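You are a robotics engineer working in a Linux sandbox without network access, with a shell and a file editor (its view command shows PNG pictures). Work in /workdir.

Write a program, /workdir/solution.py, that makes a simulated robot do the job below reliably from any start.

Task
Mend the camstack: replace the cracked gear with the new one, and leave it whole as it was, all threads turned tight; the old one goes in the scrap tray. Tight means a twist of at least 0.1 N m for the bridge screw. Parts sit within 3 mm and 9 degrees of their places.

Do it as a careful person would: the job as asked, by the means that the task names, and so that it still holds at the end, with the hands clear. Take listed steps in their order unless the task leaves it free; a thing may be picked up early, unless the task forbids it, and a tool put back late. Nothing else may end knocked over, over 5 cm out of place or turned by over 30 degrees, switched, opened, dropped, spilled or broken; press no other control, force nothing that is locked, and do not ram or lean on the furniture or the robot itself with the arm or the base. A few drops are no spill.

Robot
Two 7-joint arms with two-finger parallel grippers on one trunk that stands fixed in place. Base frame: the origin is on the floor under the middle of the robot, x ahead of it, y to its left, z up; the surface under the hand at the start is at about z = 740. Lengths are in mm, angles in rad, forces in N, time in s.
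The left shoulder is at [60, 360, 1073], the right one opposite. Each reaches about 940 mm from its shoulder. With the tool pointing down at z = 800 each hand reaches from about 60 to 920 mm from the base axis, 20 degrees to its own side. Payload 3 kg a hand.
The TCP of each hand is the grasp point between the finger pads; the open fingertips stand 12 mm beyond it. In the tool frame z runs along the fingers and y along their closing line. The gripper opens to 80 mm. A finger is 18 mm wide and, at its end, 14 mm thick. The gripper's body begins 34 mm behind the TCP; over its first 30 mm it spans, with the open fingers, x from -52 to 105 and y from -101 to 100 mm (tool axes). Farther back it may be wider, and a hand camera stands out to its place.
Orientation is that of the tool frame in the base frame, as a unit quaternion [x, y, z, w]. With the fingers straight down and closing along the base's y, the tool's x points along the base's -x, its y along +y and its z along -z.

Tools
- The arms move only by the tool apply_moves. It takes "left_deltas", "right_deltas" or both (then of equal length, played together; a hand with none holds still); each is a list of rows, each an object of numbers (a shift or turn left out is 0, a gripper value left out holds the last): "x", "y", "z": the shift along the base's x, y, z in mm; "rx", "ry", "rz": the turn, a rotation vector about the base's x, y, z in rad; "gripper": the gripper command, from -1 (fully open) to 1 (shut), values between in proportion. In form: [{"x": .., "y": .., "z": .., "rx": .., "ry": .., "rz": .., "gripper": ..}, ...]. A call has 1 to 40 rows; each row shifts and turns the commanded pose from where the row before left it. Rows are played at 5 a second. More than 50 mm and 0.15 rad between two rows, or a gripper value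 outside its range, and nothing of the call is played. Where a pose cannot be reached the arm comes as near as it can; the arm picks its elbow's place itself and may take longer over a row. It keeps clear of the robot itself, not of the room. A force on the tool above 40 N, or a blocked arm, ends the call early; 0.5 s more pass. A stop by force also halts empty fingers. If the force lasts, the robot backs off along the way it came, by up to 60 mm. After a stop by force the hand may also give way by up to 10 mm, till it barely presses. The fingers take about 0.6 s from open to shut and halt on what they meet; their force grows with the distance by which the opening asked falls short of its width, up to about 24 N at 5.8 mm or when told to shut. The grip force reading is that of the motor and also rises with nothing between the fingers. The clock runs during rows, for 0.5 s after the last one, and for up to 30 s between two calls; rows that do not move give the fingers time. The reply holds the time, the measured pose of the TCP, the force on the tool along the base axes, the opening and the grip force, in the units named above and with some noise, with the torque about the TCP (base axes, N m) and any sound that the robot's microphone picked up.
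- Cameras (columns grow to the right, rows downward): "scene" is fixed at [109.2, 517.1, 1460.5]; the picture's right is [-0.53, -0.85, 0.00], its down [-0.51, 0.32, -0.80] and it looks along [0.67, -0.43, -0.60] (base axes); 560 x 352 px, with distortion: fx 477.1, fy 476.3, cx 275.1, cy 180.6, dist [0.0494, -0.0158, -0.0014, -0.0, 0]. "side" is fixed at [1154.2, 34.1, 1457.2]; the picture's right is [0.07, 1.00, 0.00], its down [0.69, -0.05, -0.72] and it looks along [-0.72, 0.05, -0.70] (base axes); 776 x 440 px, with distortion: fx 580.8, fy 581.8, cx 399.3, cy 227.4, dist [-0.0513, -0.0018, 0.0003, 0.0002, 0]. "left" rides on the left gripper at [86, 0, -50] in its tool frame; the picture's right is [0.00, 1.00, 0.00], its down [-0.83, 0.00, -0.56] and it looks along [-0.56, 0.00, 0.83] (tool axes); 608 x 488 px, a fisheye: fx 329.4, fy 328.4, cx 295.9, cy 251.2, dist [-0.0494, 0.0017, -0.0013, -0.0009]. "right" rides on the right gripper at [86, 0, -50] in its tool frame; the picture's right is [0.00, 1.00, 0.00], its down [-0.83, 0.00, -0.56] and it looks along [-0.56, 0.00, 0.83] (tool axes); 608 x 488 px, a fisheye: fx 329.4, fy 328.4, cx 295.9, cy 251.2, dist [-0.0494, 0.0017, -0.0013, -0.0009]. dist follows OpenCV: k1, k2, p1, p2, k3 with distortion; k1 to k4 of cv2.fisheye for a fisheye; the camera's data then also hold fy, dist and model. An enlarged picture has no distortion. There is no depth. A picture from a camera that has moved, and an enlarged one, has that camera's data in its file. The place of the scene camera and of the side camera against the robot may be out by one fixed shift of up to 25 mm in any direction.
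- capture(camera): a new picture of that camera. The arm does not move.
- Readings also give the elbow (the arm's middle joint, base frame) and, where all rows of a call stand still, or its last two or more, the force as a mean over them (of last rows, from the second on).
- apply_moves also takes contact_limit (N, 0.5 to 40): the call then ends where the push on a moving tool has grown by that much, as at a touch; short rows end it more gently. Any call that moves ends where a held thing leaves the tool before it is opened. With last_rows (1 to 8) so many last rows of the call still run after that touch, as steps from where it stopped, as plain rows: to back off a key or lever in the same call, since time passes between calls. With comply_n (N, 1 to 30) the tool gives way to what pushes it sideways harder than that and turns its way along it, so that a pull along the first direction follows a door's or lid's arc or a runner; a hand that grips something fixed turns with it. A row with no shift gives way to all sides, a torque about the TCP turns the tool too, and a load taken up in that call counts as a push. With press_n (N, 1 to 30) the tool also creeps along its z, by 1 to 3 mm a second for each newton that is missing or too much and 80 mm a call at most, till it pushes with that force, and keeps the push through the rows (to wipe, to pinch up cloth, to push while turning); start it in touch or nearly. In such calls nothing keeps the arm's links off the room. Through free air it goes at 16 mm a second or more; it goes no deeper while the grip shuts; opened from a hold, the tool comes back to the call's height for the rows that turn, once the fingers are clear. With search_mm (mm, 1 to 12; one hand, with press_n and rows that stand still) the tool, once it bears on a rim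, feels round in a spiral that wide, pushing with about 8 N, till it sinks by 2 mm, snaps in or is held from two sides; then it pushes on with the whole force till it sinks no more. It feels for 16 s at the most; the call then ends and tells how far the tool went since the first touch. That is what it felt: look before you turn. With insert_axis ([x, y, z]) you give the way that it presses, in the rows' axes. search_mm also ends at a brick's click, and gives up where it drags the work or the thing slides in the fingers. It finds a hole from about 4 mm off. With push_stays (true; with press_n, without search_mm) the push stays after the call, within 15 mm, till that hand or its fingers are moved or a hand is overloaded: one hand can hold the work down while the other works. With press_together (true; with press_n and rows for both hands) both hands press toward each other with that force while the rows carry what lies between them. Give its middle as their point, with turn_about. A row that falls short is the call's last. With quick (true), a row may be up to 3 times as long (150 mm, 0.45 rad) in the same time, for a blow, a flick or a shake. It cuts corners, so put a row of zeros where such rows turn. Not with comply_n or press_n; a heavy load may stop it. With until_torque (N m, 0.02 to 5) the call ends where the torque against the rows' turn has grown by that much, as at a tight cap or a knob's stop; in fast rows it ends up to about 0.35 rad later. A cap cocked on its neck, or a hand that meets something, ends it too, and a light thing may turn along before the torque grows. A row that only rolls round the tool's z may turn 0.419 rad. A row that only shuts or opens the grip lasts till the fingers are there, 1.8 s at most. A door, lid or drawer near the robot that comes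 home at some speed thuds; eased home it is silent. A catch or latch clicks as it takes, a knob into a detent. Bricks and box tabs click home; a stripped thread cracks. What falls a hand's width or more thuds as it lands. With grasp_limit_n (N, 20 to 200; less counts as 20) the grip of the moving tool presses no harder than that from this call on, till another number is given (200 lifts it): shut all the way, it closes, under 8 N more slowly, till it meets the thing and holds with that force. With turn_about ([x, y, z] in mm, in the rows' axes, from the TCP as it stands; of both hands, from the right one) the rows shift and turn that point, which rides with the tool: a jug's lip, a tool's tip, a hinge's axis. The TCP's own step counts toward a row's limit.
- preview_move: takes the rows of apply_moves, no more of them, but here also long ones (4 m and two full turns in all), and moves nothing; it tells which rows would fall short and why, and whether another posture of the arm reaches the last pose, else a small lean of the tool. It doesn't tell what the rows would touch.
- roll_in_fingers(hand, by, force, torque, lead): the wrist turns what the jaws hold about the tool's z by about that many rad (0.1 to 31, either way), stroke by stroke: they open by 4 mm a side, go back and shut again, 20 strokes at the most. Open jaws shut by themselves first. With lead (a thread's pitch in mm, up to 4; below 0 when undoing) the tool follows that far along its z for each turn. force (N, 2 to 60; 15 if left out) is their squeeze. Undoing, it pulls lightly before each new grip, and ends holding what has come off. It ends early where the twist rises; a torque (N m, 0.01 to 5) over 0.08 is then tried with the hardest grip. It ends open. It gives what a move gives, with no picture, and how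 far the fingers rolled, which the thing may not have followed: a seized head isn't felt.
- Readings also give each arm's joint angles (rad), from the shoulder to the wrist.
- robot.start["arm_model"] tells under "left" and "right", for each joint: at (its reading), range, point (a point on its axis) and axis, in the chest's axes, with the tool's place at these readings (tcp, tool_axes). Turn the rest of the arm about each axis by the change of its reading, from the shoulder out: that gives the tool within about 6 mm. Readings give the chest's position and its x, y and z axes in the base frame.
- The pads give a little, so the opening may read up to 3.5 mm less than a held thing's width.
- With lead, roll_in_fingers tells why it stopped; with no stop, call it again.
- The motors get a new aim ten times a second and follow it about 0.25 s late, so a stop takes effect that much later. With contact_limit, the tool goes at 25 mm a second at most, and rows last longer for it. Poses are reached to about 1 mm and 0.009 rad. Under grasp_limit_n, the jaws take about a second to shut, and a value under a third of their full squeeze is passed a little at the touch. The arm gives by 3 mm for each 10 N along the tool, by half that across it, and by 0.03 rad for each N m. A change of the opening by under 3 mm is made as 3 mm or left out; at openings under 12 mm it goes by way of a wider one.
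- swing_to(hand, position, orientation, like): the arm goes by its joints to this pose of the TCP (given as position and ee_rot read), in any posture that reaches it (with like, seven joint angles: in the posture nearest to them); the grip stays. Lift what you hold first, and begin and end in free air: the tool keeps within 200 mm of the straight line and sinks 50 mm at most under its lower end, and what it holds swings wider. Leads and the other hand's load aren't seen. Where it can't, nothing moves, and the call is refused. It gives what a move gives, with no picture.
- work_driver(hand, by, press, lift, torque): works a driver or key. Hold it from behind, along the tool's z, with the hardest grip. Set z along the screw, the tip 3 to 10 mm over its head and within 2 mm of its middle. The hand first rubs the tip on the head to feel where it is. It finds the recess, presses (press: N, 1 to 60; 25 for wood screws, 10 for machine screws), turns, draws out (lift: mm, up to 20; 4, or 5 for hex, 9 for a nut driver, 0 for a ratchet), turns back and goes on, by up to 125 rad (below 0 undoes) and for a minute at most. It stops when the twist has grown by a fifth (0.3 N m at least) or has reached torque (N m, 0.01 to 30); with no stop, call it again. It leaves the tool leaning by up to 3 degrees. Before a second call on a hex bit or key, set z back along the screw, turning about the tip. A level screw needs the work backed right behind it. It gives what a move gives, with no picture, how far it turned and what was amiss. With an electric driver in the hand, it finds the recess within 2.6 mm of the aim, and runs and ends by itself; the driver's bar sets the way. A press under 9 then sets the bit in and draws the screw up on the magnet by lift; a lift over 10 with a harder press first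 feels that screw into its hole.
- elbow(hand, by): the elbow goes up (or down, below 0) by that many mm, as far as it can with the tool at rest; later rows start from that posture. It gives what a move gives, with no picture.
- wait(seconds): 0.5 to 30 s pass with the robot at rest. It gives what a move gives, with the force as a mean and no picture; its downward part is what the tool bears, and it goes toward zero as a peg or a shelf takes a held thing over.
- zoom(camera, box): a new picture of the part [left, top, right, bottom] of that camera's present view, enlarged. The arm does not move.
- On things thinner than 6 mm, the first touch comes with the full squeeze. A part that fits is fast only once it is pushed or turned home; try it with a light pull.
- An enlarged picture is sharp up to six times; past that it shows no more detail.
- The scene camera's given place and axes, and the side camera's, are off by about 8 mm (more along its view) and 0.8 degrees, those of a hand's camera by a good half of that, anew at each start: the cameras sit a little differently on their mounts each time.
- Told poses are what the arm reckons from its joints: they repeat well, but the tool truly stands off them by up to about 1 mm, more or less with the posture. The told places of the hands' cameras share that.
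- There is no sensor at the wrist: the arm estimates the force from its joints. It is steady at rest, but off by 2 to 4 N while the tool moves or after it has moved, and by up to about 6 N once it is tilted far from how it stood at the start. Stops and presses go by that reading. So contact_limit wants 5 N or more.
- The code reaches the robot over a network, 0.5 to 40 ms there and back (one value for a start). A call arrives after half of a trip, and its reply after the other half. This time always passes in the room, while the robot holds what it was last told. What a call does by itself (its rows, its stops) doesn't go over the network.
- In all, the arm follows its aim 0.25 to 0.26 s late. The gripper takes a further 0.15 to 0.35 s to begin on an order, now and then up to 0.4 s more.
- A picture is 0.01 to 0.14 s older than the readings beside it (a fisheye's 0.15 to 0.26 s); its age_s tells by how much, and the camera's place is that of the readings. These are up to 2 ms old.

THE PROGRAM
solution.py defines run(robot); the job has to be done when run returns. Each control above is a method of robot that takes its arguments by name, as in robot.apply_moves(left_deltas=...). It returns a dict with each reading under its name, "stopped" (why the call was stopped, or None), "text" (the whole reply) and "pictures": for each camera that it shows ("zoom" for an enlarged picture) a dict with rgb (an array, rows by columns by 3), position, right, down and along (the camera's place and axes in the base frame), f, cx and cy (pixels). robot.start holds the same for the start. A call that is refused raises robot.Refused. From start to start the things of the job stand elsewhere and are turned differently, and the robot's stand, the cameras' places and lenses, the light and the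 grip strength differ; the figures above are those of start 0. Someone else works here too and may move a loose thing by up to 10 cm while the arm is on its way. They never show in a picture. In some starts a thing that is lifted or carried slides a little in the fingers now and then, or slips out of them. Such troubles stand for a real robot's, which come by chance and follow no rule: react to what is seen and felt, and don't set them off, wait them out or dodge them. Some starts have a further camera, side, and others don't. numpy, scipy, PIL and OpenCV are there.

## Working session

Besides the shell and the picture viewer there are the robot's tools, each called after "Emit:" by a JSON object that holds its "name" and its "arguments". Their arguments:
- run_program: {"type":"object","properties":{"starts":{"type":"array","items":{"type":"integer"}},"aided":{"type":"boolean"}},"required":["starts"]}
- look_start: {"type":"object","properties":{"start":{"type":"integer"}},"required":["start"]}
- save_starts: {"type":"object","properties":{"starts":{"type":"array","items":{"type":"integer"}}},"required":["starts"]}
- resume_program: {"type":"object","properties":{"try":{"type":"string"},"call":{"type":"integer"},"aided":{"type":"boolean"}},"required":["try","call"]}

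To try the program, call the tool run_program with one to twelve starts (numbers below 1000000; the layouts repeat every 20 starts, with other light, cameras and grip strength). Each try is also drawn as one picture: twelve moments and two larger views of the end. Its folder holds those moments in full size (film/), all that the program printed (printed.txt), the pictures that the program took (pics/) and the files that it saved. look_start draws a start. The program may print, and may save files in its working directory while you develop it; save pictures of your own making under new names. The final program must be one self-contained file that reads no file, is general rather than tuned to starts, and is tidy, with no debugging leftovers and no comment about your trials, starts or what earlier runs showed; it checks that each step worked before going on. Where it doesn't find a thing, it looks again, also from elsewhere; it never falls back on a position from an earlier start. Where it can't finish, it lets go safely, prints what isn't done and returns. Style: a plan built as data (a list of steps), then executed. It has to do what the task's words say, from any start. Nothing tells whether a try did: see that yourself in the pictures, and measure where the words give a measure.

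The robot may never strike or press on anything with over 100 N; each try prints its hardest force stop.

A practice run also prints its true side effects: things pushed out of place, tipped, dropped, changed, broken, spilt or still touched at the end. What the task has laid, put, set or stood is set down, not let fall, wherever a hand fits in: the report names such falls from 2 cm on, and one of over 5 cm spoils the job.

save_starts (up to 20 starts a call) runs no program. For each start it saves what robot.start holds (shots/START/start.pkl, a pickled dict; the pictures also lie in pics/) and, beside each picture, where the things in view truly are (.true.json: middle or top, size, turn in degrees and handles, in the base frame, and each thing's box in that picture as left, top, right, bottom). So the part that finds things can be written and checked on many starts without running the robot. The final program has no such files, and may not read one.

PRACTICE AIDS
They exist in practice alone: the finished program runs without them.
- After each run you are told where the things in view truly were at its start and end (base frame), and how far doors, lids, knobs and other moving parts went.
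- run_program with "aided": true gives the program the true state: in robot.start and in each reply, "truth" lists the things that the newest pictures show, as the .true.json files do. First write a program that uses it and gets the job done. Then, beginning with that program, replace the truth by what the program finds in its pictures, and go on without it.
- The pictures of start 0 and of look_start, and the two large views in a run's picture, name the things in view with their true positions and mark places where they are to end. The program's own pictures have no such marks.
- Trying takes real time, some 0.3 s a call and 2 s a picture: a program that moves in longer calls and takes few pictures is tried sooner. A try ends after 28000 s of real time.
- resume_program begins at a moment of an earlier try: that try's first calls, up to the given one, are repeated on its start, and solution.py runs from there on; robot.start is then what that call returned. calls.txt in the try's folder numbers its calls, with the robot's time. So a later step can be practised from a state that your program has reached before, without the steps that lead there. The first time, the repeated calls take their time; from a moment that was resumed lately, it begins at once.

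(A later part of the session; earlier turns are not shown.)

```bash
cd /workdir; sed -n '/== step 20/,$p' runs/036_start71/log.txt | cut -c1-220 | head -120
```

```text
== step 20 put on the bridge t 814.3 call 348
   pick left bridge (560.6 259.3 754.5 y-89.9 l0.0)
      #349 l mv (560.6 259.3 867.8 y-89.9 l0.0) err [-0.9  0.3  0.1] 0.4 w 41.8 F [0.9, -0.9, 0.5] q [-0.1  0.2  0.3  2.4 -0.2  0.5 -1.3] 
      #350 l mv (560.6 259.3 844.5 y-89.9 l0.0) err [ 0.7 -0.3 -0. ] 0.1 w 41.8 F [0.3, -0.7, -1.1] q [-0.1  0.3  0.3  2.4 -0.2  0.5 -1.2] 
    v077 l inspect bridge 0.87 OK (561.1 259.8 740.3 y0.1) moved [0.4 0.5 0. ] [0.  0.  0.1] 
      #352 l mv (561.1 259.8 799.5 y-89.9 l0.0) err [-0.9 -0.  -0.1] 0.2 w 34.8 F [-0.3, 0.3, 1.2] q [-0.1  0.4  0.2  2.3 -0.3  0.4 -1.2] 
      #353 l mv (561.1 259.8 754.5 y-89.9 l0.0) err [ 0.2  0.2 -0.3] 0.2 w 34.8 F [0.7, -1.0, 1.0] q [-0.   0.5  0.2  2.3 -0.3  0.3 -1.2] 
   picked w 21.8
      #355 l mv (561.2 260.0 869.1 y-90.0 l0.1) err [-0.2 -0.2 -0.5] 0.0 w 21.8 F [-0.2, -0.9, -0.6] q [-0.1  0.2  0.3  2.4 -0.2  0.6 -1.3] 
      #356 l mv (680.7 99.9 869.1 y-90.2 l0.1) err [ 0.9 -0.5  0.4] 0.2 w 21.8 F [0.6, -2.1, -2.7] q [ 0.1  0.6  0.3  1.7 -0.3  0.8 -1. ] 
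      #357 l mv (680.7 99.9 854.1 y-90.2 l0.1) err [-0.1  0.1  0.3] 0.2 w 21.8 F [0.3, -0.8, -1.2] q [ 0.1  0.7  0.3  1.7 -0.3  0.8 -1. ] 
    v078 l inspect bridge 0.89 OK (680.7 99.9 840.7 y0.0) moved [0.3 0.1 0.1] [-0.1  0.1 -0.1]  in tool [-0.1  0.1 13.7]
      #359 l mv (680.5 99.8 854.0 y-90.1 l0.0) err [0.1 0.3 0.2] 0.6 w 21.8 F [0.5, -0.3, -1.7] q [ 0.1  0.7  0.3  1.7 -0.3  0.8 -1. ] 
      #360 l mv (680.6 100.1 836.0 y-90.5 l0.5) err [-0.2  0.   1. ] 0.1 w 21.8 F [0.8, -0.7, 2.6] q [ 0.1  0.7  0.3  1.7 -0.3  0.8 -1. ] 
      #362 l mv (679.8 99.9 925.8 y-90.4 l0.4) err [-0.2  0.3 -0.2] 0.0 w 28.9 F [0.1, -1.0, -0.9] q [ 0.1  0.6  0.3  1.7 -0.2  0.9 -1. ] 
    v079 l inspect bridge 0.88 OK (680.7 99.9 823.3 y-0.4) moved [0.2 0.2 0. ] [ 0.   0.  -0.3] 
== step 21 put in the left screw t 832.2 call 363
   pick left left screw (691.7 420.6 766.3 y-48.0 l0.0)
      #364 l mv (691.7 420.6 867.7 y-48.0 l0.0) err [0.2 0.3 0.2] 0.6 w 28.9 F [-0.3, -1.0, -0.8] q [-0.2  0.5  0.1  1.9 -0.1  0.7 -0.9] 
      #365 l mv (691.7 420.6 856.3 y-48.0 l0.0) err [-0.3 -0.2 -0.2] 0.4 w 28.9 F [-0.2, -0.5, 0.3] q [-0.2  0.5  0.1  1.9 -0.1  0.7 -0.9] 
    v080 l inspect left screw 0.72 OK (691.7 420.6 742.8 y-62.4) moved [ 0. -0.  0.] [  0.    0.  -14.4] 
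      #367 l mv (691.7 420.6 811.3 y-62.4 l0.0) err [-0.   0.3  0.2] 0.4 w 20.0 F [0.1, -0.3, 2.2] q [-0.2  0.6  0.1  1.9 -0.1  0.6 -1.1] 
      #368 l mv (691.7 420.6 766.3 y-62.4 l0.0) err [ 0.1 -0.3 -0. ] 0.2 w 20.0 F [-0.6, -0.3, -0.1] q [-0.2  0.7  0.1  1.8 -0.2  0.6 -1.1] 
   picked w 9.6
      #370 l mv (691.6 419.8 791.3 y-62.5 l0.3) err [0.2 0.4 0.5] 0.0 w 9.6 F [0.8, -0.6, -1.4] q [-0.2  0.7  0.1  1.9 -0.2  0.6 -1.1] 
      #371 l mv (691.8 420.2 878.8 y-62.5 l0.3) err [ 0.1  0.2 -0. ] 0.2 w 9.6 F [-0.3, -1.4, -1.0] q [-0.3  0.5  0.2  1.9 -0.1  0.7 -1.1] 
      #372 l mv (680.7 110.1 878.8 y-66.9 l0.0) err [-0.2 -0.6 -0.9] 0.2 w 9.6 F [-0.2, -1.0, -0.4] q [ 0.2  0.6  0.3  1.7 -0.2  0.8 -0.7] 
      #373 l mv (680.7 110.1 874.8 y-66.9 l0.0) err [0.4 0.1 0.3] 0.2 w 9.6 F [0.0, -1.4, 0.0] q [ 0.2  0.6  0.3  1.7 -0.2  0.8 -0.7] 
    v081 l inspect held screw 0.82 OK (680.7 110.2 851.6 y113.2) moved [-0.4 -0.8  0. ] [-0.6  2.4  0. ]  in tool [ 0.1 -0.3 23.5]
      #375 l mv (681.1 110.9 868.8 y-66.9 l0.0) err [-0.4  0.3 -0.4] 0.2 w 9.6 F [0.1, -0.5, 1.2] q [ 0.2  0.6  0.3  1.7 -0.2  0.8 -0.7] 
      #376 l mv (680.7 111.2 846.4 y-66.7 l0.2) err [ 0.5 -0.2  7.4] 0.3 w 9.6 F [0.8, -0.6, 0.5] q [ 0.2  0.7  0.2  1.7 -0.2  0.8 -0.7] touch
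      #377 l mv (681.2 111.0 861.8 y-66.7 l0.1) err [-0.4  0.1  0. ] 0.1 w 9.6 F [0.1, -1.1, -0.9] q [ 0.2  0.6  0.3  1.7 -0.2  0.8 -0.7] 
    feel -1.0
    v082 l inspect held screw 0.43 NO g3/7(0.34) (678.7 110.9 839.4 y113.4) moved [-1.7 -0.2  0.1] [-3.6  4.5  0.1]  in tool [ 0.6 -2.  22.4]
!! FAILED put in the left screw : the tip of the left screw could not be made out t 852.0
      #379 l mv (681.1 110.9 873.8 y-66.9 l0.0) err [0.1 0.4 0.2] 0.2 w 9.6 F [-0.3, -1.3, -1.5] q [ 0.2  0.6  0.3  1.7 -0.2  0.8 -0.7] 
    v083 l inspect held screw 0.40 NO g3/7(0.31) (679.2 111.2 851.6 y113.3) moved [-1.7 -0.1  0.1] [-2.6  4.5  0. ]  in tool [ 0.8 -1.9 22.4]
!! FAILED put in the left screw : the tip of the left screw could not be made out t 854.2
      #381 l mv (681.1 110.9 873.8 y-66.9 l0.0) err [-0.   0.4  0.1] 0.4 w 9.6 F [-0.3, -1.7, -2.1] q [ 0.2  0.6  0.3  1.7 -0.2  0.8 -0.7] 
    v084 l inspect held screw 0.45 OK g3/7(0.32) (679.2 111.0 851.5 y112.9) moved [-1.6 -0.3  0.1] [-4.   4.5  0.1]  in tool [ 0.5 -1.9 22.4]
      #383 l mv (682.7 111.2 867.7 y-66.9 l0.0) err [-0.2 -1.  -0.6] 0.2 w 9.6 F [-0.7, -0.3, -0.9] q [ 0.2  0.6  0.3  1.7 -0.2  0.8 -0.7] 
      #384 l mv (682.5 110.2 845.1 y-66.7 l0.1) err [ 0.3 -0.2  8.6] 0.0 w 9.6 F [-1.2, -0.3, 0.1] q [ 0.2  0.7  0.2  1.7 -0.2  0.8 -0.7] touch
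      #385 l mv (682.8 110.0 861.7 y-66.7 l0.1) err [-0.1  0.3  0. ] 0.0 w 9.6 F [-1.5, -1.1, -1.4] q [ 0.2  0.6  0.3  1.7 -0.2  0.8 -0.7] 
    feel 0.01
    v085 l inspect held screw 0.49 OK g3/7(0.34) (681.6 111.2 839.5 y113.1) moved [0.8 1.2 0.2] [-0.9  5.7 -0.1]  in tool [ 1.3 -0.7 22.2]
    v086 l inspect bridge 0.21 NO (679.8 99.4 823.3 y3.2) moved [-0.9 -0.5  0. ] [0.  0.  3.5] 
!! FAILED put in the left screw : the bridge is not where it was t 862.0
  > hunt bridge
      #388 l mv (682.7 110.3 877.8 y-66.7 l0.1) err [-0.1  0.1  0.1] 0.0 w 9.6 F [-1.1, 0.3, -1.5] q [ 0.2  0.6  0.3  1.7 -0.2  0.8 -0.7] 
      #389 l mv (680.0 20.0 1070.0 y-90.0 l0.0) err [0.1 0.  0.6] 0.2 w 9.6 F [0.3, -0.3, -0.1] q [ 0.2  0.5  0.4  1.3 -0.2  1.3 -1. ] 
      #391 l mv (680.5 99.7 947.3 y-119.3 l0.0) err [-0.4  0.3 -1.2] 0.3 w 9.6 F [-1.5, -2.1, -1.2] q [ 0.   0.5  0.4  1.7 -0.3  1.  -1.5] 
      #393 l mv (680.5 99.7 947.3 y-16.2 l0.0) err [-0.   0.   0.4] 0.2 w 9.6 F [0.1, -0.6, -0.8] q [ 0.3  0.5  0.1  1.7 -0.1  1.   0.2] 
    v089 examine bridge from (680.5 99.7 827.3 y9.7) 0.74 OK [681.1 100.6 828.9] y12 t1  
   pick left bridge (687.1 73.3 839.3 y-77.5 l0.7)
  > set_aside left
      #395 l mv (672.2 420.0 877.8 y-39.4 l0.0) err [0.6 1.  0.5] 0.2 w 9.6 F [-0.9, -1.2, -0.4] q [-0.2  0.5  0.1  2.  -0.   0.7 -0.8] 
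      #396 l mv (672.2 420.0 830.3 y-39.4 l0.0) err [-0.4 -1.6 -0.3] 0.2 w 9.6 F [-0.6, -1.3, -1.0] q [-0.2  0.5  0.1  2.  -0.1  0.6 -0.7] 
    v090 l inspect screw block 0.85 OK (671.7 420.2 740.3 y0.1) moved [-0.5  0.2  0. ] [0.  0.  0.5] 
      #398 l mv (671.8 418.4 877.8 y-39.3 l0.2) err [ 0.1 -0.2 -0.2] 0.6 w 9.6 F [-0.7, -1.3, -0.5] q [-0.2  0.5  0.1  2.  -0.1  0.7 -0.8] 
      #399 l mv (684.2 419.9 877.8 y-39.5 l0.0) err [0.  0.6 0.2] 0.3 w 9.6 F [-1.5, -1.4, -2.0] q [-0.2  0.5  0.1  1.9 -0.1  0.7 -0.7] 
      #400 l mv (684.2 419.9 793.5 y-39.5 l0.0) err [ 0.1 -0.7  0.6] 0.1 w 9.6 F [0.5, -0.6, 0.3] q [-0.2  0.7  0.1  1.9 -0.1  0.6 -0.7] 
    v091 l inspect held screw 0.47 OK g3/7(0.33) (682.6 417.8 772.1 y140.5) moved [-0.2 -1.7  0.1] [-3.7  4.8 -0. ]  in tool [ 0.4 -2.2 22. ]
      #402 l mv (684.4 421.6 787.3 y-39.5 l0.0) err [ 0.3  0.5 -0.3] 0.4 w 9.6 F [-0.2, -0.2, -0.9] q [-0.2  0.7  0.1  1.9 -0.1  0.6 -0.7] 
      #403 l mv (684.7 422.1 765.0 y-39.8 l0.3) err [0.2 0.2 8.7] 0.0 w 9.6 F [-0.2, 0.0, -0.6] q [-0.2  0.7  0.1  1.9 -0.1  0.6 -0.7] touch
      #404 l mv (684.9 422.3 781.7 y-39.8 l0.3) err [-0.1 -0.1 -0.8] 0.1 w 9.6 F [-0.7, -1.3, -1.9] q [-0.2  0.7  0.1  1.9 -0.1  0.6 -0.7] 
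    feel 0.37
    v092 l inspect held screw 0.44 NO g3/7(0.23) (683.6 420.7 758.7 y140.2) moved [ 0.3 -0.   0.3] [-4.2  3.4 -0. ]  in tool [ 0.1 -2.  22.1]
!! FAILED put in the left screw : the tip of the left screw could not be made out t 898.0
   pick left bridge (687.1 73.3 839.3 y-77.5 l0.7)
  > set_aside left
      #406 l mv (684.8 422.2 878.3 y-39.8 l0.5) err [-0.3 -0.3  1. ] 0.3 w 9.6 F [-0.1, -0.2, -2.3] q [-0.2  0.5  0.1  1.9 -0.1  0.7 -0.8] 
      #407 l mv (671.7 420.2 878.3 y-39.4 l0.0) err [ 0.1  0.2 -0.2] 0.2 w 9.6 F [0.4, 1.3, -1.6] q [-0.2  0.5  0.1  2.  -0.1  0.7 -0.7] 
      #408 l mv (671.7 420.2 830.3 y-39.4 l0.0) err [-0.5 -0.3 -0. ] 0.1 w 9.6 F [0.5, -0.2, -1.3] q [-0.2  0.5  0.1  2.  -0.1  0.6 -0.7] 
    v093 l inspect screw block 0.81 OK (672.8 419.8 740.3 y-0.0) moved [ 1.1 -0.4  0. ] [ 0.   0.  -0.1] 
      #410 l mv (671.2 419.9 878.3 y-39.4 l0.1) err [0.2 0.2 0.3] 0.2 w 9.6 F [0.3, -1.7, -1.7] q [-0.2  0.5  0.1  2.  -0.1  0.7 -0.7] 
      #411 l mv (685.5 421.2 878.3 y-39.5 l0.0) err [ 0.1  0.5 -0.6] 0.3 w 9.6 F [-0.7, -0.4, -1.7] q [-0.2  0.5  0.1  1.9 -0.1  0.7 -0.7] 
      #412 l mv (685.5 421.2 793.7 y-39.5 l0.0) err [ 0.  -0.4  0.4] 0.3 w 9.6 F [-0.6, -0.3, -1.1] q [-0.2  0.7  0.1  1.9 -0.1  0.6 -0.7] 
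    v094 l inspect held screw 0.46 OK g3/7(0.37) (684.2 419.1 772.0 y140.7) moved [ 0.3 -0.1  0.3] [-5.1  2.8  0. ]  in tool [ 0.1 -2.1 22.1]
      #414 l mv (685.1 421.4 787.4 y-39.5 l0.0) err [ 0.2 -0.2  0.3] 0.3 w 9.6 F [1.1, -1.4, 0.3] q [-0.2  0.7  0.1  1.9 -0.1  0.6 -0.7] 
      #415 l mv (685.3 421.2 765.7 y-39.4 l0.3) err [0.1 0.3 8.1] 0.0 w 9.6 F [0.7, -0.7, 0.8] q [-0.2  0.7  0.1  1.9 -0.1  0.6 -0.7] touch
      #416 l mv (685.4 421.5 781.8 y-39.4 l0.3) err [-0.7  0.5  0.1] 0.6 w 9.6 F [0.1, -0.6, -1.2] q [-0.2  0.7  0.1  1.9 -0.1  0.6 -0.7] 
    feel 0.37
    v095 l inspect held screw 0.45 NO g3/7(0.37) (683.4 420.5 759.6 y140.1) moved [0.2 0.1 0.2] [-3.4  2.8  0. ]  in tool [-0.  -1.9 22.3]
!! FAILED put in the left screw : the tip of the left screw could not be made out t 912.6
   pick left bridge (687.1 73.3 839.3 y-77.5 l0.7)
  > set_aside left
      #418 l mv (684.7 422.0 878.4 y-39.9 l0.3) err [ 0.3 -0.5 -0.3] 0.1 w 9.6 F [0.9, -1.3, -0.8] q [-0.2  0.5  0.1  1.9 -0.1  0.7 -0.8] 
      #419 l mv (672.8 419.8 878.4 y-39.4 l0.0) err [0.  0.1 0.6] 0.3 w 9.6 F [1.2, 0.2, -0.4] q [-0.2  0.5  0.1  2.  -0.1  0.7 -0.8] 
      #420 l mv (672.8 419.8 830.3 y-39.4 l0.0) err [ 0.  -0.1 -0.4] 0.4 w 9.6 F [-0.9, 0.6, -1.4] q [-0.2  0.6  0.1  2.  -0.1  0.6 -0.7] 
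    v096 l inspect screw block 0.82 OK (672.9 420.1 740.3 y-0.0) moved [0.1 0.3 0. ] [0. 0. 0.] 
      #422 l mv (672.8 419.7 878.4 y-39.4 l0.4) err [0.2 0.3 0.4] 0.1 w 9.6 F [-0.1, 0.2, -1.4] q [-0.2  0.5  0.1  2.  -0.1  0.7 -0.7] 
      #423 l mv (685.2 421.7 878.4 y-39.5 l0.0) err [-0.  -0.2 -0.4] 0.3 w 9.6 F [0.1, 0.2, -0.5] q [-0.2  0.5  0.1  1.9 -0.1  0.7 -0.8] 
      #424 l mv (685.2 421.7 793.8 y-39.5 l0.0) err [-0.2 -0.1 -0.3] 0.4 w 9.6 F [-1.3, 0.3, -0.7] q [-0.2  0.7  0.1  1.9 -0.1  0.6 -0.7] 
    v097 l inspect held screw 0.50 OK g3/7(0.32) (683.8 420.2 771.2 y140.3) moved [0.2 0.  0.2] [-3.9  2.8  0. ]  in tool [-0.1 -1.9 22.3]
      #426 l mv (685.0 421.6 787.6 y-39.5 l0.0) err [ 0.1 -0.   0.6] 0.4 w 9.6 F [0.9, 0.2, -0.3] q [-0.2  0.7  0.1  1.9 -0.1  0.6 -0.7] 
      #427 l mv (685.1 421.6 766.2 y-39.3 l0.3) err [0.2 0.1 7.6] 0.0 w 9.6 F [0.6, 0.0, 0.0] q [-0.2  0.7  0.1  1.9 -0.1  0.6 -0.7] touch
      #428 l mv (685.3 421.7 781.8 y-39.3 l0.3) err [-0.1  0.1 -0.7] 0.0 w 9.6 F [-0.3, -0.7, -0.8] q [-0.2  0.7  0.1  1.9 -0.1  0.6 -0.7] 
    feel 0.23
    v098 l inspect held screw 0.49 OK g3/7(0.40) (684.2 420.3 758.8 y140.7) moved [-0.   0.1  0.2] [-3.7  3.2 -0. ]  in tool [-0.1 -1.9 22.3]
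    v099 l inspect screw block 0.70 OK (673.6 419.8 740.3 y-0.1) moved [ 0.7 -0.3  0. ] [ 0.   0.  -0.1] 
      #431 l mv (694.7 421.3 783.6 y-39.6 l0.0) err [-0.3 -0.2  0.7] 0.3 w 9.6 F [-0.9, -1.5, -1.7] q [-0.2  0.7  0.1  1.8 -0.1  0.6 -0.7] 
      #432 l mv (694.4 421.1 761.8 y-39.6 l0.3) err [1.  0.3 3.7] 0.2 w 9.6 F [-0.6, -1.2, 0.7] q [-0.2  0.7  0.1  1.8 -0.1  0.6 -0.7] touch
      #434 l mv (695.1 420.6 855.5 y-39.7 l0.2) err [-0.2  0.2  0.1] 0.1 w 16.6 F [0.1, -0.5, -1.0] q [-0.2  0.6  0.1  1.9 -0.1  0.7 -0.7] 
      #435 l mv (694.9 420.8 867.9 y-39.6 l0.2) err [-0.3 -0.1 -0.9] 0.0 w 41.8 F [0.3, -0.2, -1.2] q [-0.2  0.5  0.1  1.9 -0.1  0.7 -0.7] 
      #436 l mv (686.0 73.5 929.3 y-77.5 l0.7) err [0.1 0.2 0.6] 0.2 w 41.8 F [-1.5, 0.6, -1.3] q [ 0.2  0.6  0.3  1.6 -0.2  0.9 -0.8] 
    v100 l inspect bridge 0.81 OK (681.5 100.1 824.9 y12.5) moved [ 0.4 -0.5 -0. ] [ 0. -0. -0.] 
      #438 l mv (686.9 72.9 884.3 y-77.5 l0.7) err [-0.   0.3  0. ] 0.2 w 34.8 F [-0.3, -0.8, -0.1] q [ 0.2  0.7  0.3  1.6 -0.2  0.9 -0.8] 
      #439 l mv (687.4 72.8 839.3 y-77.5 l0.7) err [0.6 0.4 0. ] 0.2 w 34.8 F [1.1, 0.2, 0.5] q [ 0.2  0.7  0.3  1.6 -0.3  0.8 -0.8] 
   picked w 21.1
      #441 l mv (687.3 72.8 857.9 y-77.4 l0.8) err [0.2 0.3 0.7] 0.1 w 21.1 F [0.0, -0.6, -1.5] q [ 0.2  0.7  0.3  1.6 -0.2  0.8 -0.8] 
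  > move_aside bridge
  > set_aside left
      #442 l mv (687.5 73.1 869.8 y-77.4 l0.8) err [ 0.   0.2 -0.5] 0.0 w 21.1 F [-1.7, -0.7, -1.5] q [ 0.2  0.7  0.3  1.6 -0.2  0.8 -0.8] 
      #443 l mv (565.9 232.7 869.8 y-77.4 l0.2) err [-0.2  0.3  0.1] 0.3 w 21.1 F [1.4, -2.4, -1.4] q [-0.1  0.3  0.3  2.3 -0.1  0.6 -1. ] 
      #444 l mv (565.9 232.7 794.3 y-77.4 l0.2) err [ 0.5 -0.9  0.3] 0.3 w 21.1 F [1.0, 0.7, -2.1] q [-0.   0.5  0.2  2.3 -0.3  0.4 -0.9] 
    v102 l inspect bridge 0.88 OK (560.2 258.9 778.7 y12.8) moved [-0.4 -0.3 -2. ] [-0.1  1.   0.6]  in tool [27.8 -0.3 15.9]
      #446 l mv (566.0 232.9 766.4 y-78.0 l1.1) err [-0.1  0.3 -1. ] 0.3 w 21.1 F [-1.0, -0.4, 0.3] q [ 0.   0.5  0.2  2.3 -0.3  0.3 -0.9] 
      #447 l mv (566.0 232.9 750.4 y-78.0 l1.1) err [0.4 0.4 5.6] 0.2 w 21.1 F [-0.9, 0.3, -0.1] q [ 0.   0.6  0.2  2.3 -0.3  0.3 -0.9] touch
      #449 l mv (564.0 233.8 846.0 y-78.2 l1.1) err [-0.  -0.9  0.2] 0.2 w 28.1 F [0.8, 0.2, -1.9] q [-0.1  0.3  0.3  2.3 -0.2  0.5 -1. ] 
    v103 l inspect bridge 0.83 OK (560.1 259.9 740.3 y12.2) moved [ 0.1 -0.1  0. ] [ 0.   0.  -0.3] 
```

```bash
cd /workdir; sed -n '/== step 20/,$p' runs/036_start71/log.txt | sed -n '121,$p' | grep -v ' mv ' | cut -c1-200 | head -60; cat dev/s.py; python3 dev/s.py 036 4 380 71:81 71:82 71:82p 71:86 71:92p 71:92 71:98 60:77
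```

```text
   pick left bridge (560.1 259.9 754.5 y-77.8 l0.0)
    v104 l inspect bridge 0.84 OK (559.9 260.4 740.3 y12.2) moved [-0.2  0.5  0. ] [ 0.  0. -0.] 
   picked w 21.5
    v105 l inspect bridge 0.89 OK (680.8 100.6 840.7 y-0.2) moved [0.1 0.1 0.1] [-0.2  0.9 -0. ]  in tool [-0.1  0.1 14.3]
  #464 apply_moves {'press_n': 8, 'search_mm': 3} t 981.7 (679.6 100.3 837.4 y-90.6 l1.5) w 21.8 | stopped in row 10 (left hand): it sank and bears again, or is held from two sides; the commanded pose
    v106 l inspect bridge 0.82 OK (680.9 98.7 823.3 y-0.6) moved [ 0.4 -1.   0. ] [ 0.   0.  -0.6] 
   pick left left screw (693.6 419.8 766.3 y-39.6 l0.0)
    v107 l inspect left screw 0.41 NO (696.4 421.7 742.8 y-58.7) moved [2.9 1.9 0. ] [  0.    0.  -19.1] 
!! FAILED put in the left screw : the left screw is not where it was t 988.6
    v109 l inspect screw block 0.76 OK (675.2 421.3 740.3 y0.0) moved [0.2 1.3 0. ] [0.  0.  0.2] 
    v110 l inspect left screw 0.44 NO (696.7 421.2 742.8 y-60.5) moved [ 1.5 -0.1  0. ] [  0.   0. -21.] 
    v111 l inspect left screw 0.20 NO (678.0 156.7 823.3 y-64.2) moved [-3.5  6.   0. ] [ 0.   0.  -0.6] 
  > hunt fallen screw
    v114 examine fallen screw from (692.0 44.0 745.3 y0.0) 0.43 NO [683.5  46.6 756. ] y-20 t84  
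    v118 examine fallen screw from (518.0 -500.0 745.3 y0.0) 0.28 NO [ 519.8 -506.9  749. ] y-7 t29  
    v123 examine fallen screw from (620.0 -176.0 745.3 y0.0) 0.62 OK [ 619.5 -184.8  748.1] y-85 t19  
   pick right fallen screw (619.8 -188.3 759.7 y94.6 l31.5)
    v124 r inspect fallen screw 0.48 OK (618.9 -184.9 748.4 y-75.3) moved [-0.6 -0.1  0.4] [-0.2  3.2  9. ] 
!! FAILED put in the left screw : the fingers did not get hold of the fallen screw t 1069.7
  > hunt fallen screw
    v127 examine fallen screw from (614.0 -184.0 745.3 y0.0) 0.61 OK [ 616.6 -184.1  743.6] y-79 t24  
  > move_aside fallen screw
  > drag fallen screw
!! FAILED put in the left screw : the fallen screw first had to be drawn clear t 1102.0
  > hunt fallen screw
    v130 examine fallen screw from (612.0 -184.0 745.3 y0.0) 0.64 OK [ 613.2 -185.9  747.7] y-82 t20  
  > move_aside fallen screw
  > drag fallen screw
!! FAILED put in the left screw : the fallen screw first had to be drawn clear t 1135.5
  > hunt fallen screw
    v133 examine fallen screw from (610.0 -186.0 745.3 y0.0) 0.72 OK [ 610.4 -185.4  747.8] y-82 t29  
  > move_aside fallen screw
  > drag fallen screw
!! FAILED put in the left screw : the fallen screw first had to be drawn clear t 1167.6
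== step -1 lay down what the hands hold t 1167.6 call 577
== step 30 move the hands clear t 1167.6 call 577
# s.py run cols size start:n[p] ...
exec(open('/workdir/dev/off.py').read())
run,cols,size=sys.argv[1],int(sys.argv[2]),int(sys.argv[3])
sheet([vshow(f"/workdir/runs/{run}_start{a.split(':')[0]}",int(a.split(':')[1].rstrip('p')),size,a.endswith('p')) for a in sys.argv[4:]],cols)
```

View /workdir/v/a.png

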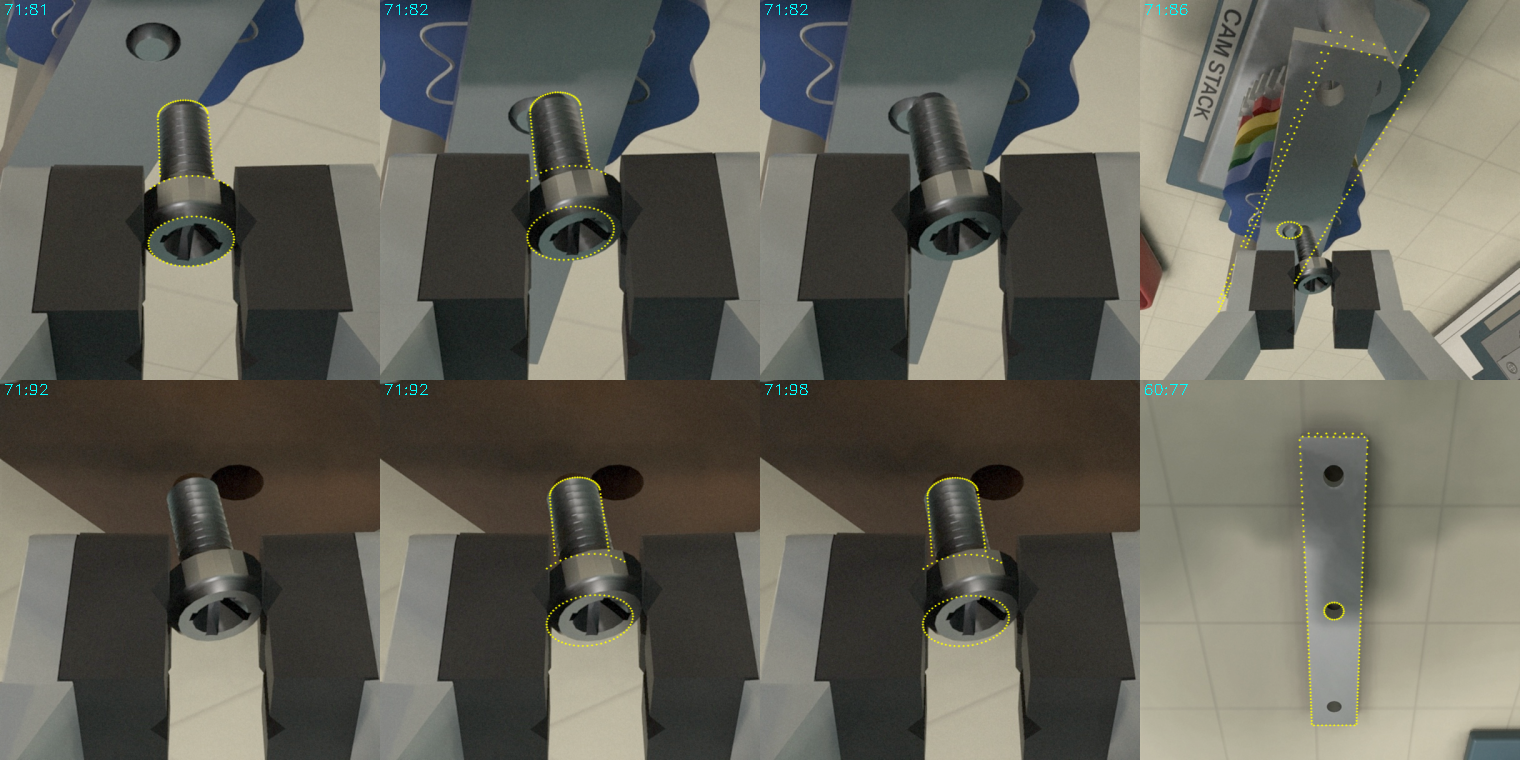

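```bash
cd /workdir; python3 dev/s.py 036 4 380 60:78p 60:89p 60:92p 60:88 60:91 71:107 71:110p 71:123; grep -h -A3 'inspect held screw' runs/036*/log.txt | grep -E 'held screw|feel' | sed -E 's/.*held screw ([0-9.]+) (OK|NO).*in tool/\1 \2/' | tr '\n' ' ' | fold -w 200 | head -40
```

```text
0.69 OK [ 0.1  0.2 23.5] 0.69 OK [-1.   0.2 24.7] 0.69 OK [-0.3  0.1 23.5] 0.73 OK [-1.4  0.1 24.6] 0.73 OK [-0.2  0.3 23.6] 0.74 OK [-1.4  0.1 24.3] 0.73 OK [-0.5  0.1 23.5] 0.77 OK [-1.7  0.1 24.4] 
0.83 OK [-0.5 -0.1 22.8] 0.77 OK [ 0.  -0.  22.2] 0.64 OK [-1.2  0.1 23.5] 0.83 OK [-2.6  0.2 25.6] 0.76 OK [-1.4  0.2 23.5] 0.73 OK [-1.1  0.2 23.2] 0.68 OK [-0.1  0.2 23.5] 0.76 OK [-1.5  0.2 24.9] 
0.82 OK [-1.3 -0.2 22.6] 0.71 OK [-1.2 -0.1 22.5] 0.82 OK [ 0.3  0.  22.7] 0.80 OK [ 0.6  0.  22.4] 0.69 OK [-0.   0.1 23.5] 0.81 OK [-0.4  0.1 24.5] 0.67 OK [-1.8  0.1 23.5] 0.76 OK [-1.4  0.1 23.9] 
0.86 OK [-0.9 -0.3 22.9] 0.66 OK [ 0.4 -0.4 21.8] 0.81 OK [-0.5  0.1 24. ] 0.78 OK [-0.1  0.  23.6] 0.74 OK [-0.6  0.2 23.5] 0.69 OK [-1.3  0.2 23.6] 0.68 OK [ 0.   0.2 23.5] 0.70 OK [-1.3  0.2 24.2] 
0.82 OK [-0.5  0.4 22.6] 0.71 OK [-0.1  0.4 22.2] 0.81 OK [-0.4  0.1 23.7] 0.80 OK [-0.1  0.2 23.4] 0.68 OK [-1.2  0.2 23.5] 0.80 OK [-1.2  0.2 24.1] 0.66 OK [ 0.7  0.  23.5] 0.78 OK [ 0.1  0.  24.6] 
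0.81 OK [-0.7  0.3 23.3] 0.68 OK [-0.2  0.3 23.1] 0.81 OK [-0.9  0.3 22.8] 0.79 OK [-0.7  0.3 22.6] 0.77 OK [-0.2  0.3 23.5] 0.79 OK [-0.3  0.3 23.7] 0.79 OK [-1.9  0.2 23.5] 0.78 OK [-0.5  0.2 22.9] 
0.80 OK [-0.2  0.3 23.7] 0.70 OK [ 0.6  0.3 22.9] 0.84 OK [-1.6  0.3 23.5] 0.78 OK [ 1.1  0.2 21.7] 0.73 OK [-1.3  0.1 23.5] 0.77 OK [-2.3  0.1 24.5] 0.80 OK [-1.8  0.2 23.5] 0.76 OK [-1.8  0.1 23.5] 
0.85 OK [-1.8  0.  23.4] 0.77 OK [-0.9  0.  22.6] 0.83 OK [ 0.6 -0.4 23.1] 0.79 OK [ 1.3 -0.5 22.8] 0.68 OK [-0.2  0.3 23.5] 0.74 OK [-1.9  0.2 24.6] 0.78 OK [-0.7  0.3 23.5] 0.79 OK [-1.   0.3 23.9] 
0.80 OK [-0.7  0.1 23.5] 0.71 OK [-0.2  0.2 23.2] 0.81 OK [-0.5 -0.1 23.2] 0.78 OK [-0.1 -0.  22.8] 0.71 OK [ 0.3  0.2 23.5] 0.75 OK [-0.1  0.2 24.2] 0.68 OK [ 0.5  0.1 23.5] 0.78 OK [-0.2  0.1 24.8] 
0.85 OK [-0.6  0.1 23.7] 0.75 OK [ 0.   0.1 23.1] 0.82 OK [ 0.1  0.3 23.8] 0.77 OK [ 0.9  0.2 23.2] 0.66 OK [-0.   0.3 23.5] 0.77 OK [-0.4  0.2 24.6] 0.67 OK [ 0.4  0.3 23.5] 0.70 OK [-0.8  0.3 24.6] 
0.81 OK [-0.1 -0.1 23.8] 0.72 OK [ 0.2 -0.1 23.5] 0.81 OK [-0.2  0.2 23.6] 0.78 OK [ 0.1  0.2 23.3] 0.66 OK [ 0.   0.3 23.4] 0.73 OK [-1.9  0.3 25.2] 0.68 OK [-0.3  0.2 23.5] 0.75 OK [-1.   0.1 24.3] 
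0.82 OK [ 0.1 -0.3 23.5] 0.43 NO [ 0.6 -2.  22.4] 0.40 NO [ 0.8 -1.9 22.4] 0.45 OK [ 0.5 -1.9 22.4] 0.49 OK [ 1.3 -0.7 22.2] 0.47 OK [ 0.4 -2.2 22. ] 0.44 NO [ 0.1 -2.  22.1] 0.46 OK [ 0.1 -2.1 22.1] 
0.45 NO [-0.  -1.9 22.3] 0.50 OK [-0.1 -1.9 22.3] 0.49 OK [-0.1 -1.9 22.3] 
```

View /workdir/v/a.png

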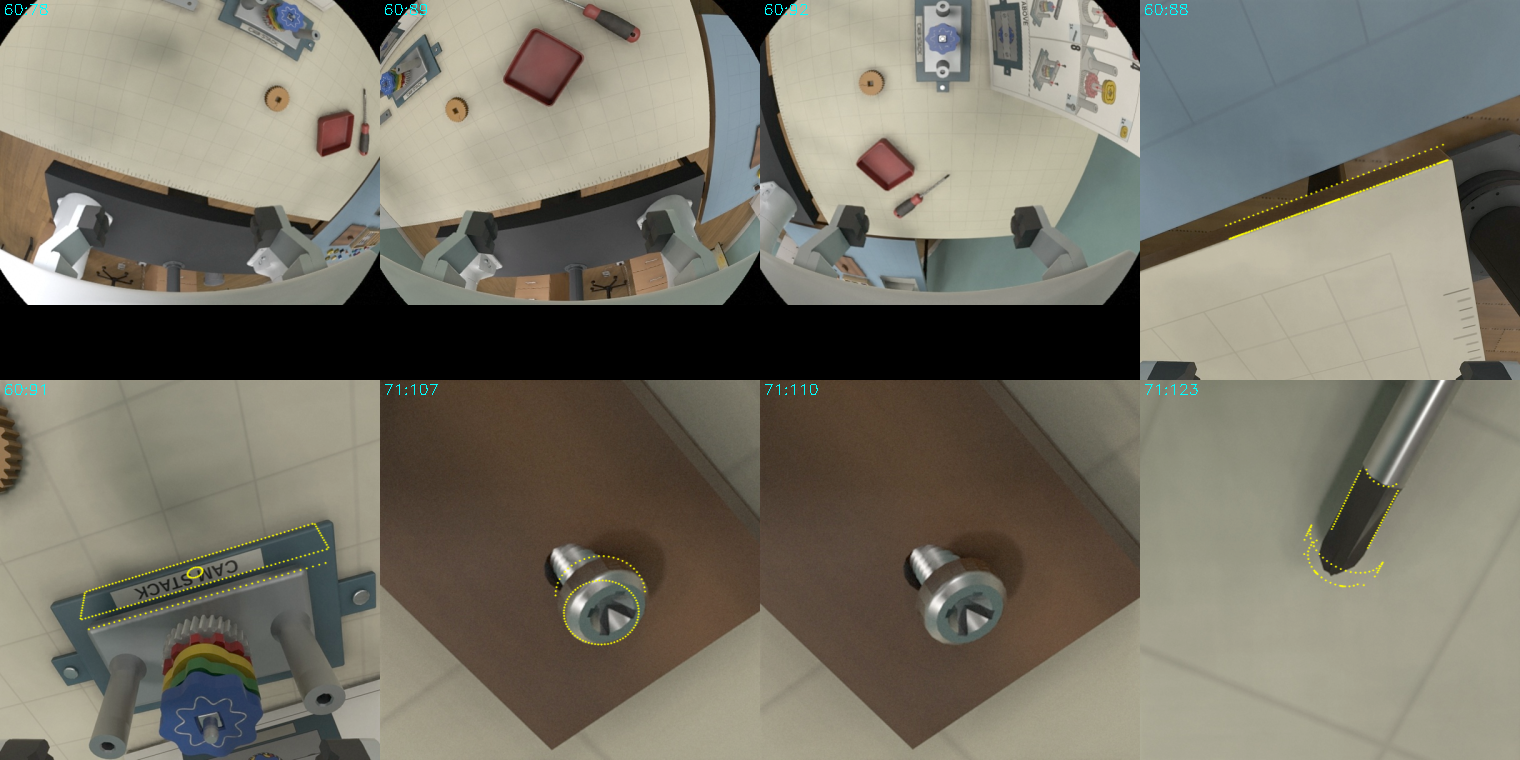

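```bash
cd /workdir; grep -B7 -A5 'passed its limit' runs/036_start67/log.txt | cut -c1-200; echo; grep -B12 -A3 'FAILED loosen the right' runs/036_start66/log.txt | cut -c1-260;  grep -B3 -A4 'tip of the screwdriver could not' runs/036_start66/log.txt | cut -c1-220; grep -n '40 N' runs/036_start69/log.txt runs/036_start66/log.txt| cut -c1-300
```

```text
  > move_aside bridge
  > set_aside left
      #168 l mv (680.1 49.9 869.3 y-90.3 l0.2) err [-0.1 -0.2  0.8] 0.0 w 21.7 F [-3.2, 1.1, 0.8] q [ 0.2  0.7  0.3  1.6 -0.3  0.9 -1. ] 
      #169 l mv (560.2 260.5 869.3 y-90.3 l0.2) err [ 0.   0.5 -0.5] 0.1 w 21.7 F [-2.2, 1.1, 1.5] q [-0.1  0.2  0.3  2.4 -0.1  0.6 -1.3] 
      #170 l mv (560.2 260.5 794.3 y-90.3 l0.2) err [-0.1  0.5  0.6] 0.0 w 21.7 F [-3.4, 1.1, 2.2] q [-0.1  0.4  0.3  2.3 -0.3  0.4 -1.2] 
    v042 l inspect bridge 0.94 OK (560.1 260.5 781.1 y-0.4) moved [0.2 0.1 0.5] [-0.  -0.3 -0.1]  in tool [-0.4  0.  13.8]
      #172 l mv (560.0 260.5 763.8 y-90.2 l0.5) err [ 0.4 -1.1  0.3] 0.2 w 21.7 F [-2.4, 0.0, 0.7] q [-0.1  0.5  0.2  2.3 -0.3  0.3 -1.2] 
      #173 l mv (560.0 260.5 747.8 y-90.2 l0.5) err [ 0.4 -0.5  6.6] 0.3 w 21.7 F [-0.8, 0.2, 2.2] q [-0.   0.5  0.2  2.3 -0.3  0.3 -1.2] STOP stopped in row 7 (left hand): the force on the tool passe
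      #175 l mv (560.6 260.3 844.3 y-90.3 l0.2) err [-0.4 -0.1  0. ] 0.0 w 28.9 F [-1.3, -1.4, 1.3] q [-0.1  0.3  0.3  2.4 -0.2  0.5 -1.2] 
    v043 l inspect bridge 0.88 OK (560.9 259.2 740.0 y-0.4) moved [ 0.9 -0.8  0. ] [ 0.   0.  -0.2] 
== step 10 take off the blue cam t 550.9 call 176
   pick left blue cam (680.4 50.2 827.5 y-89.8 l0.0)
      #177 l mv (560.2 260.2 867.4 y-90.3 l0.2) err [-0.5 -0.1 -0.2] 0.1 w 69.9 F [-1.9, -1.3, 1.8] q [-0.2  0.2  0.3  2.4 -0.2  0.6 -1.3] 

      #82 l mv (680.7 -11.7 1019.8 y-75.9 l0.0) err [-0.2 -0.   0.3] 0.3 w 33.9 F [-0.1, 1.6, -0.4] q [ 0.4  0.6  0.2  1.3 -0.2  1.2 -0.7] 
      #83 l mv (680.7 -11.7 1015.8 y-75.9 l0.0) err [-1.2 -0.3 -0.2] 0.5 w 33.9 F [-0.4, 1.1, -0.3] q [ 0.4  0.6  0.2  1.4 -0.2  1.2 -0.7] 
    v033 l inspect bit 0.61 OK g1/7(0.50) (678.8 -7.2 851.4 y143.5) moved [-1.2  4.   0.5] [ 0.8  1.5 39.5]  in tool [  5.   -0.9 164.2]
      #85 l mv (681.9 -15.7 1009.3 y-75.9 l0.0) err [ 0.5  0.7 -0.5] 0.3 w 33.9 F [-0.4, 1.8, -0.4] q [ 0.4  0.6  0.2  1.3 -0.2  1.2 -0.7] 
      #86 l mv (682.4 -15.0 986.8 y-75.9 l0.3) err [-0.3 -0.5 13.7] 0.0 w 33.9 F [0.5, 1.0, 0.7] q [ 0.4  0.6  0.2  1.3 -0.2  1.2 -0.7] touch
      #87 l mv (682.1 -15.5 1008.5 y-75.9 l0.3) err [-0.1  0.3 -0.5] 0.0 w 33.9 F [0.3, 1.9, -1.2] q [ 0.4  0.6  0.2  1.3 -0.2  1.2 -0.7] 
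    feel 5.24
    v034 l inspect bit 0.48 OK g0/7(0.48) (680.7 -15.8 838.6 y105.8) moved [ 1.6 -5.3 -0. ] [-1.7 -0.6  1.6]  in tool [ -0.6  -0.7 169.4]
    v035 l inspect bridge 0.88 OK (679.5 -0.1 823.1 y-0.5) moved [-0.4 -0.   0. ] [0. 0. 0.] 
      #90 l mv (679.6 -51.4 1010.5 y-78.6 l0.0) err [-0.7 -0.5  0.7] 0.1 w 33.9 F [0.0, 1.3, -1.5] q [ 0.4  0.7  0.3  1.2 -0.2  1.2 -0.7] 
  #91 work_driver {'hand': 'left', 'by': -3, 'press': 10, 'lift': 4, 'torque': 1.0} t 225.2 (679.3 -50.6 1001.2 y38.7 l1.0) w 33.9 | the force on the tool passed its limit at 40 N (the readings are from after the stop); the commanded pose is now the measured o
      #92 l mv (679.3 -50.6 1031.2 y38.7 l1.0) err [-0.2  0.1 -0.5] 0.0 w 33.9 F [-0.3, 0.9, -0.7] q [ 0.6  0.7 -0.1  1.2  0.   1.3  1.2] 
!! FAILED loosen the right screw : the right screw was not loosened (the force on the tool passed its limit at 40 N (the readings are from after the stop); the commanded pose is now the measured one) t 228.8
      #94 l mv (680.3 -10.3 1024.6 y-75.9 l0.0) err [ 0.1 -0.5 -0.2] 0.6 w 33.9 F [1.0, 1.5, -0.3] q [ 0.4  0.6  0.2  1.3 -0.2  1.2 -0.7] 
      #95 l mv (680.3 -10.3 1020.5 y-75.9 l0.0) err [-0.1  0.2 -0. ] 0.2 w 33.9 F [1.5, 0.9, -0.5] q [ 0.4  0.6  0.2  1.3 -0.1  1.2 -0.7] 
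    v036 l inspect bit 0.49 OK g0/7(0.49) (679.3 -12.3 851.1 y69.4) moved [-0.5 -1.   0. ] [  0.3  -0.5 -34.7]  in tool [ -1.4  -1.4 169.4]
      #67 l mv (673.1 72.3 1023.5 y-71.6 l0.4) err [0.3 0.1 0.1] 0.0 w 33.9 F [0.4, 0.7, 0.1] q [ 0.3  0.4  0.2  1.6 -0.1  1.1 -0.8] 
      #68 l mv (559.9 -17.8 1036.4 y-70.5 l7.4) err [-0.2 -0.1 -0.1] 0.2 w 33.9 F [0.6, 3.4, -1.3] q [ 0.5  0.3  0.2  1.7 -0.2  1.2 -0.5] 
    v029 l inspect bit 0.40 NO g1/7(0.25) (552.2 2.0 869.5 y110.5) moved [-6.6 19.9  1.6] [3.5 0.4 0.7]  in tool [ -0.7  -0.5 168.2]
!! FAILED loosen the left screw : the tip of the screwdriver could not be made out t 113.5
      #70 l mv (675.1 32.1 1023.5 y-74.4 l0.0) err [0.4 0.4 0.3] 0.2 w 33.9 F [0.4, 0.1, -0.4] q [ 0.3  0.5  0.2  1.5 -0.1  1.2 -0.7] 
      #71 l mv (675.1 32.1 1018.1 y-74.4 l0.0) err [-0.  -0.2 -0.3] 0.2 w 33.9 F [1.0, 0.3, -0.7] q [ 0.3  0.5  0.2  1.5 -0.1  1.1 -0.7] 
    v030 l inspect bit 0.49 OK g0/7(0.49) (686.8 15.8 850.8 y93.0) moved [6.5 4.5 0. ] [  2.2   1.2 -12.6]  in tool [-19.1   6.4 167. ]
      #73 l mv (668.6 27.6 1012.1 y-74.4 l0.0) err [0.3 0.2 0.5] 0.5 w 33.9 F [-0.2, 1.1, -1.0] q [ 0.3  0.5  0.2  1.5 -0.1  1.1 -0.7] 
runs/036_start69/log.txt:511:  #482 roll_in_fingers {'hand': 'left', 'by': np.float64(19.964291457047967), 'force': 15, 'lead': 1.0, 'torque': 0.05} t 1261.7 (730.4 -1.8 843.2 y125.6 l0.1) w 17.7 | the force on the tool passed its limit at 40 N (the readings are from after the stop); the commanded p
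runs/036_start69/log.txt:547:  #519 work_driver {'hand': 'left', 'by': 9, 'press': 10, 'lift': 4, 'torque': 0.3} t 1352.8 (728.0 103.9 1001.6 y-139.1 l1.1) w 33.3 | the twist has grown | ['stops so far: 1, the hardest at 40 N', 'turned: 0.332']
runs/036_start69/log.txt:560:  #531 work_driver {'hand': 'left', 'by': 9, 'press': 10, 'lift': 4, 'torque': 0.3} t 1409.2 (729.7 -1.1 1001.6 y38.2 l0.4) w 33.0 | the twist has grown | ['stops so far: 1, the hardest at 40 N', 'turned: 6.65']
runs/036_start66/log.txt:71:    v029 l inspect bit 0.40 NO g1/7(0.25) (552.2 2.0 869.5 y110.5) moved [-6.6 19.9  1.6] [3.5 0.4 0.7]  in tool [ -0.7  -0.5 168.2]
runs/036_start66/log.txt:96:  #91 work_driver {'hand': 'left', 'by': -3, 'press': 10, 'lift': 4, 'torque': 1.0} t 225.2 (679.3 -50.6 1001.2 y38.7 l1.0) w 33.9 | the force on the tool passed its limit at 40 N (the readings are from after the stop); the commanded pose is now the measured one | ['stops
runs/036_start66/log.txt:98:!! FAILED loosen the right screw : the right screw was not loosened (the force on the tool passed its limit at 40 N (the readings are from after the stop); the commanded pose is now the measured one) t 228.8
runs/036_start66/log.txt:109:  #103 work_driver {'hand': 'left', 'by': -3, 'press': 10, 'lift': 4, 'torque': 1.0} t 264.9 (680.1 -51.0 1002.8 y-149.6 l1.4) w 33.9 | None | ['stops so far: 1, the hardest at 40 N', 'turned: -2.967']
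runs/036_start66/log.txt:138:  #132 roll_in_fingers {'hand': 'left', 'by': -31, 'force': 25, 'lead': -1.0} t 382.5 (679.7 52.7 846.9 y99.5 l0.3) w 17.1 | None | ['stops so far: 1, the hardest at 40 N', 'fingers rolled: -15.533', 'strokes: 6']
runs/036_start66/log.txt:147:  #142 roll_in_fingers {'hand': 'left', 'by': -31, 'force': 25, 'lead': -1.0} t 444.0 (679.7 53.1 851.8 y98.8 l0.3) w 9.6 | it has come off its thread and is still held | ['stops so far: 1, the hardest at 40 N', 'fingers rolled: -12.392', 'strokes: 5']
runs/036_start66/log.txt:176:  #170 roll_in_fingers {'hand': 'left', 'by': -31, 'force': 25, 'lead': -1.0} t 544.3 (679.8 -51.3 845.9 y81.8 l0.8) w 17.7 | None | ['stops so far: 1, the hardest at 40 N', 'fingers rolled: -15.359', 'strokes: 6']
runs/036_start66/log.txt:185:  #180 roll_in_fingers {'hand': 'left', 'by': -31, 'force': 25, 'lead': -1.0} t 607.5 (680.2 -52.0 851.2 y81.5 l0.5) w 9.6 | it has come off its thread and is still held | ['stops so far: 1, the hardest at 40 N', 'fingers rolled: -12.217', 'strokes: 5']
runs/036_start66/log.txt:356:  #330 apply_moves {'press_n': 8, 'search_mm': 3} t 841.8 (680.0 -0.0 797.6 y-75.2 l0.5) w 50.8 | stopped in row 10 (left hand): the force on the tool passed its limit at 40 N (the readings are from after the stop); the commanded pose is now the measured one | ['stops so
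runs/036_start66/log.txt:473:  #438 roll_in_fingers {'hand': 'left', 'by': np.float64(30.647253214069835), 'force': 15, 'lead': 1.0, 'torque': 0.05} t 1049.4 (679.7 52.3 845.4 y-180.0 l0.4) w 17.7 | None | ['stops so far: 2, the hardest at 40 N', 'fingers rolled: 9.215', 'strokes: 9']
runs/036_start66/log.txt:482:  #448 roll_in_fingers {'hand': 'left', 'by': np.float64(19.963982486266666), 'force': 15, 'lead': 1.0, 'torque': 0.05} t 1123.5 (679.3 53.2 844.2 y-59.3 l0.0) w 18.0 | None | ['stops so far: 2, the hardest at 40 N', 'fingers rolled: 9.215', 'strokes: 8']
runs/036_start66/log.txt:491:  #458 roll_in_fingers {'hand': 'left', 'by': np.float64(11.795996312172703), 'force': 15, 'lead': 1.0, 'torque': 0.05} t 1190.5 (679.9 51.6 843.3 y-86.3 l0.2) w 17.7 | the twist at the wrist rose to the torque asked for | ['stops so far: 2, the hardest at 40 N', 'finger
runs/036_start66/log.txt:585:  #549 roll_in_fingers {'hand': 'left', 'by': np.float64(29.38876025264009), 'force': 15, 'lead': 1.0, 'torque': 0.05} t 1400.4 (679.9 -51.7 843.8 y121.0 l0.9) w 17.7 | None | ['stops so far: 2, the hardest at 40 N', 'fingers rolled: 18.5', 'strokes: 7']
runs/036_start66/log.txt:594:  #559 roll_in_fingers {'hand': 'left', 'by': np.float64(12.42416022758117), 'force': 15, 'lead': 1.0, 'torque': 0.05} t 1466.6 (679.7 -51.6 843.2 y151.8 l0.1) w 17.7 | the twist at the wrist rose to the torque asked for | ['stops so far: 2, the hardest at 40 N', 'finger
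runs/036_start66/log.txt:630:  #595 work_driver {'hand': 'left', 'by': 9, 'press': 10, 'lift': 4, 'torque': 0.3} t 1549.7 (680.1 52.7 1001.7 y-101.4 l0.5) w 32.8 | the twist has grown | ['stops so far: 2, the hardest at 40 N', 'turned: 0.087']
runs/036_start66/log.txt:643:  #607 work_driver {'hand': 'left', 'by': 9, 'press': 10, 'lift': 4, 'torque': 0.3} t 1585.7 (678.8 -50.9 1001.5 y-142.8 l1.2) w 32.8 | the twist has grown | ['stops so far: 2, the hardest at 40 N', 'turned: 0.349']
```

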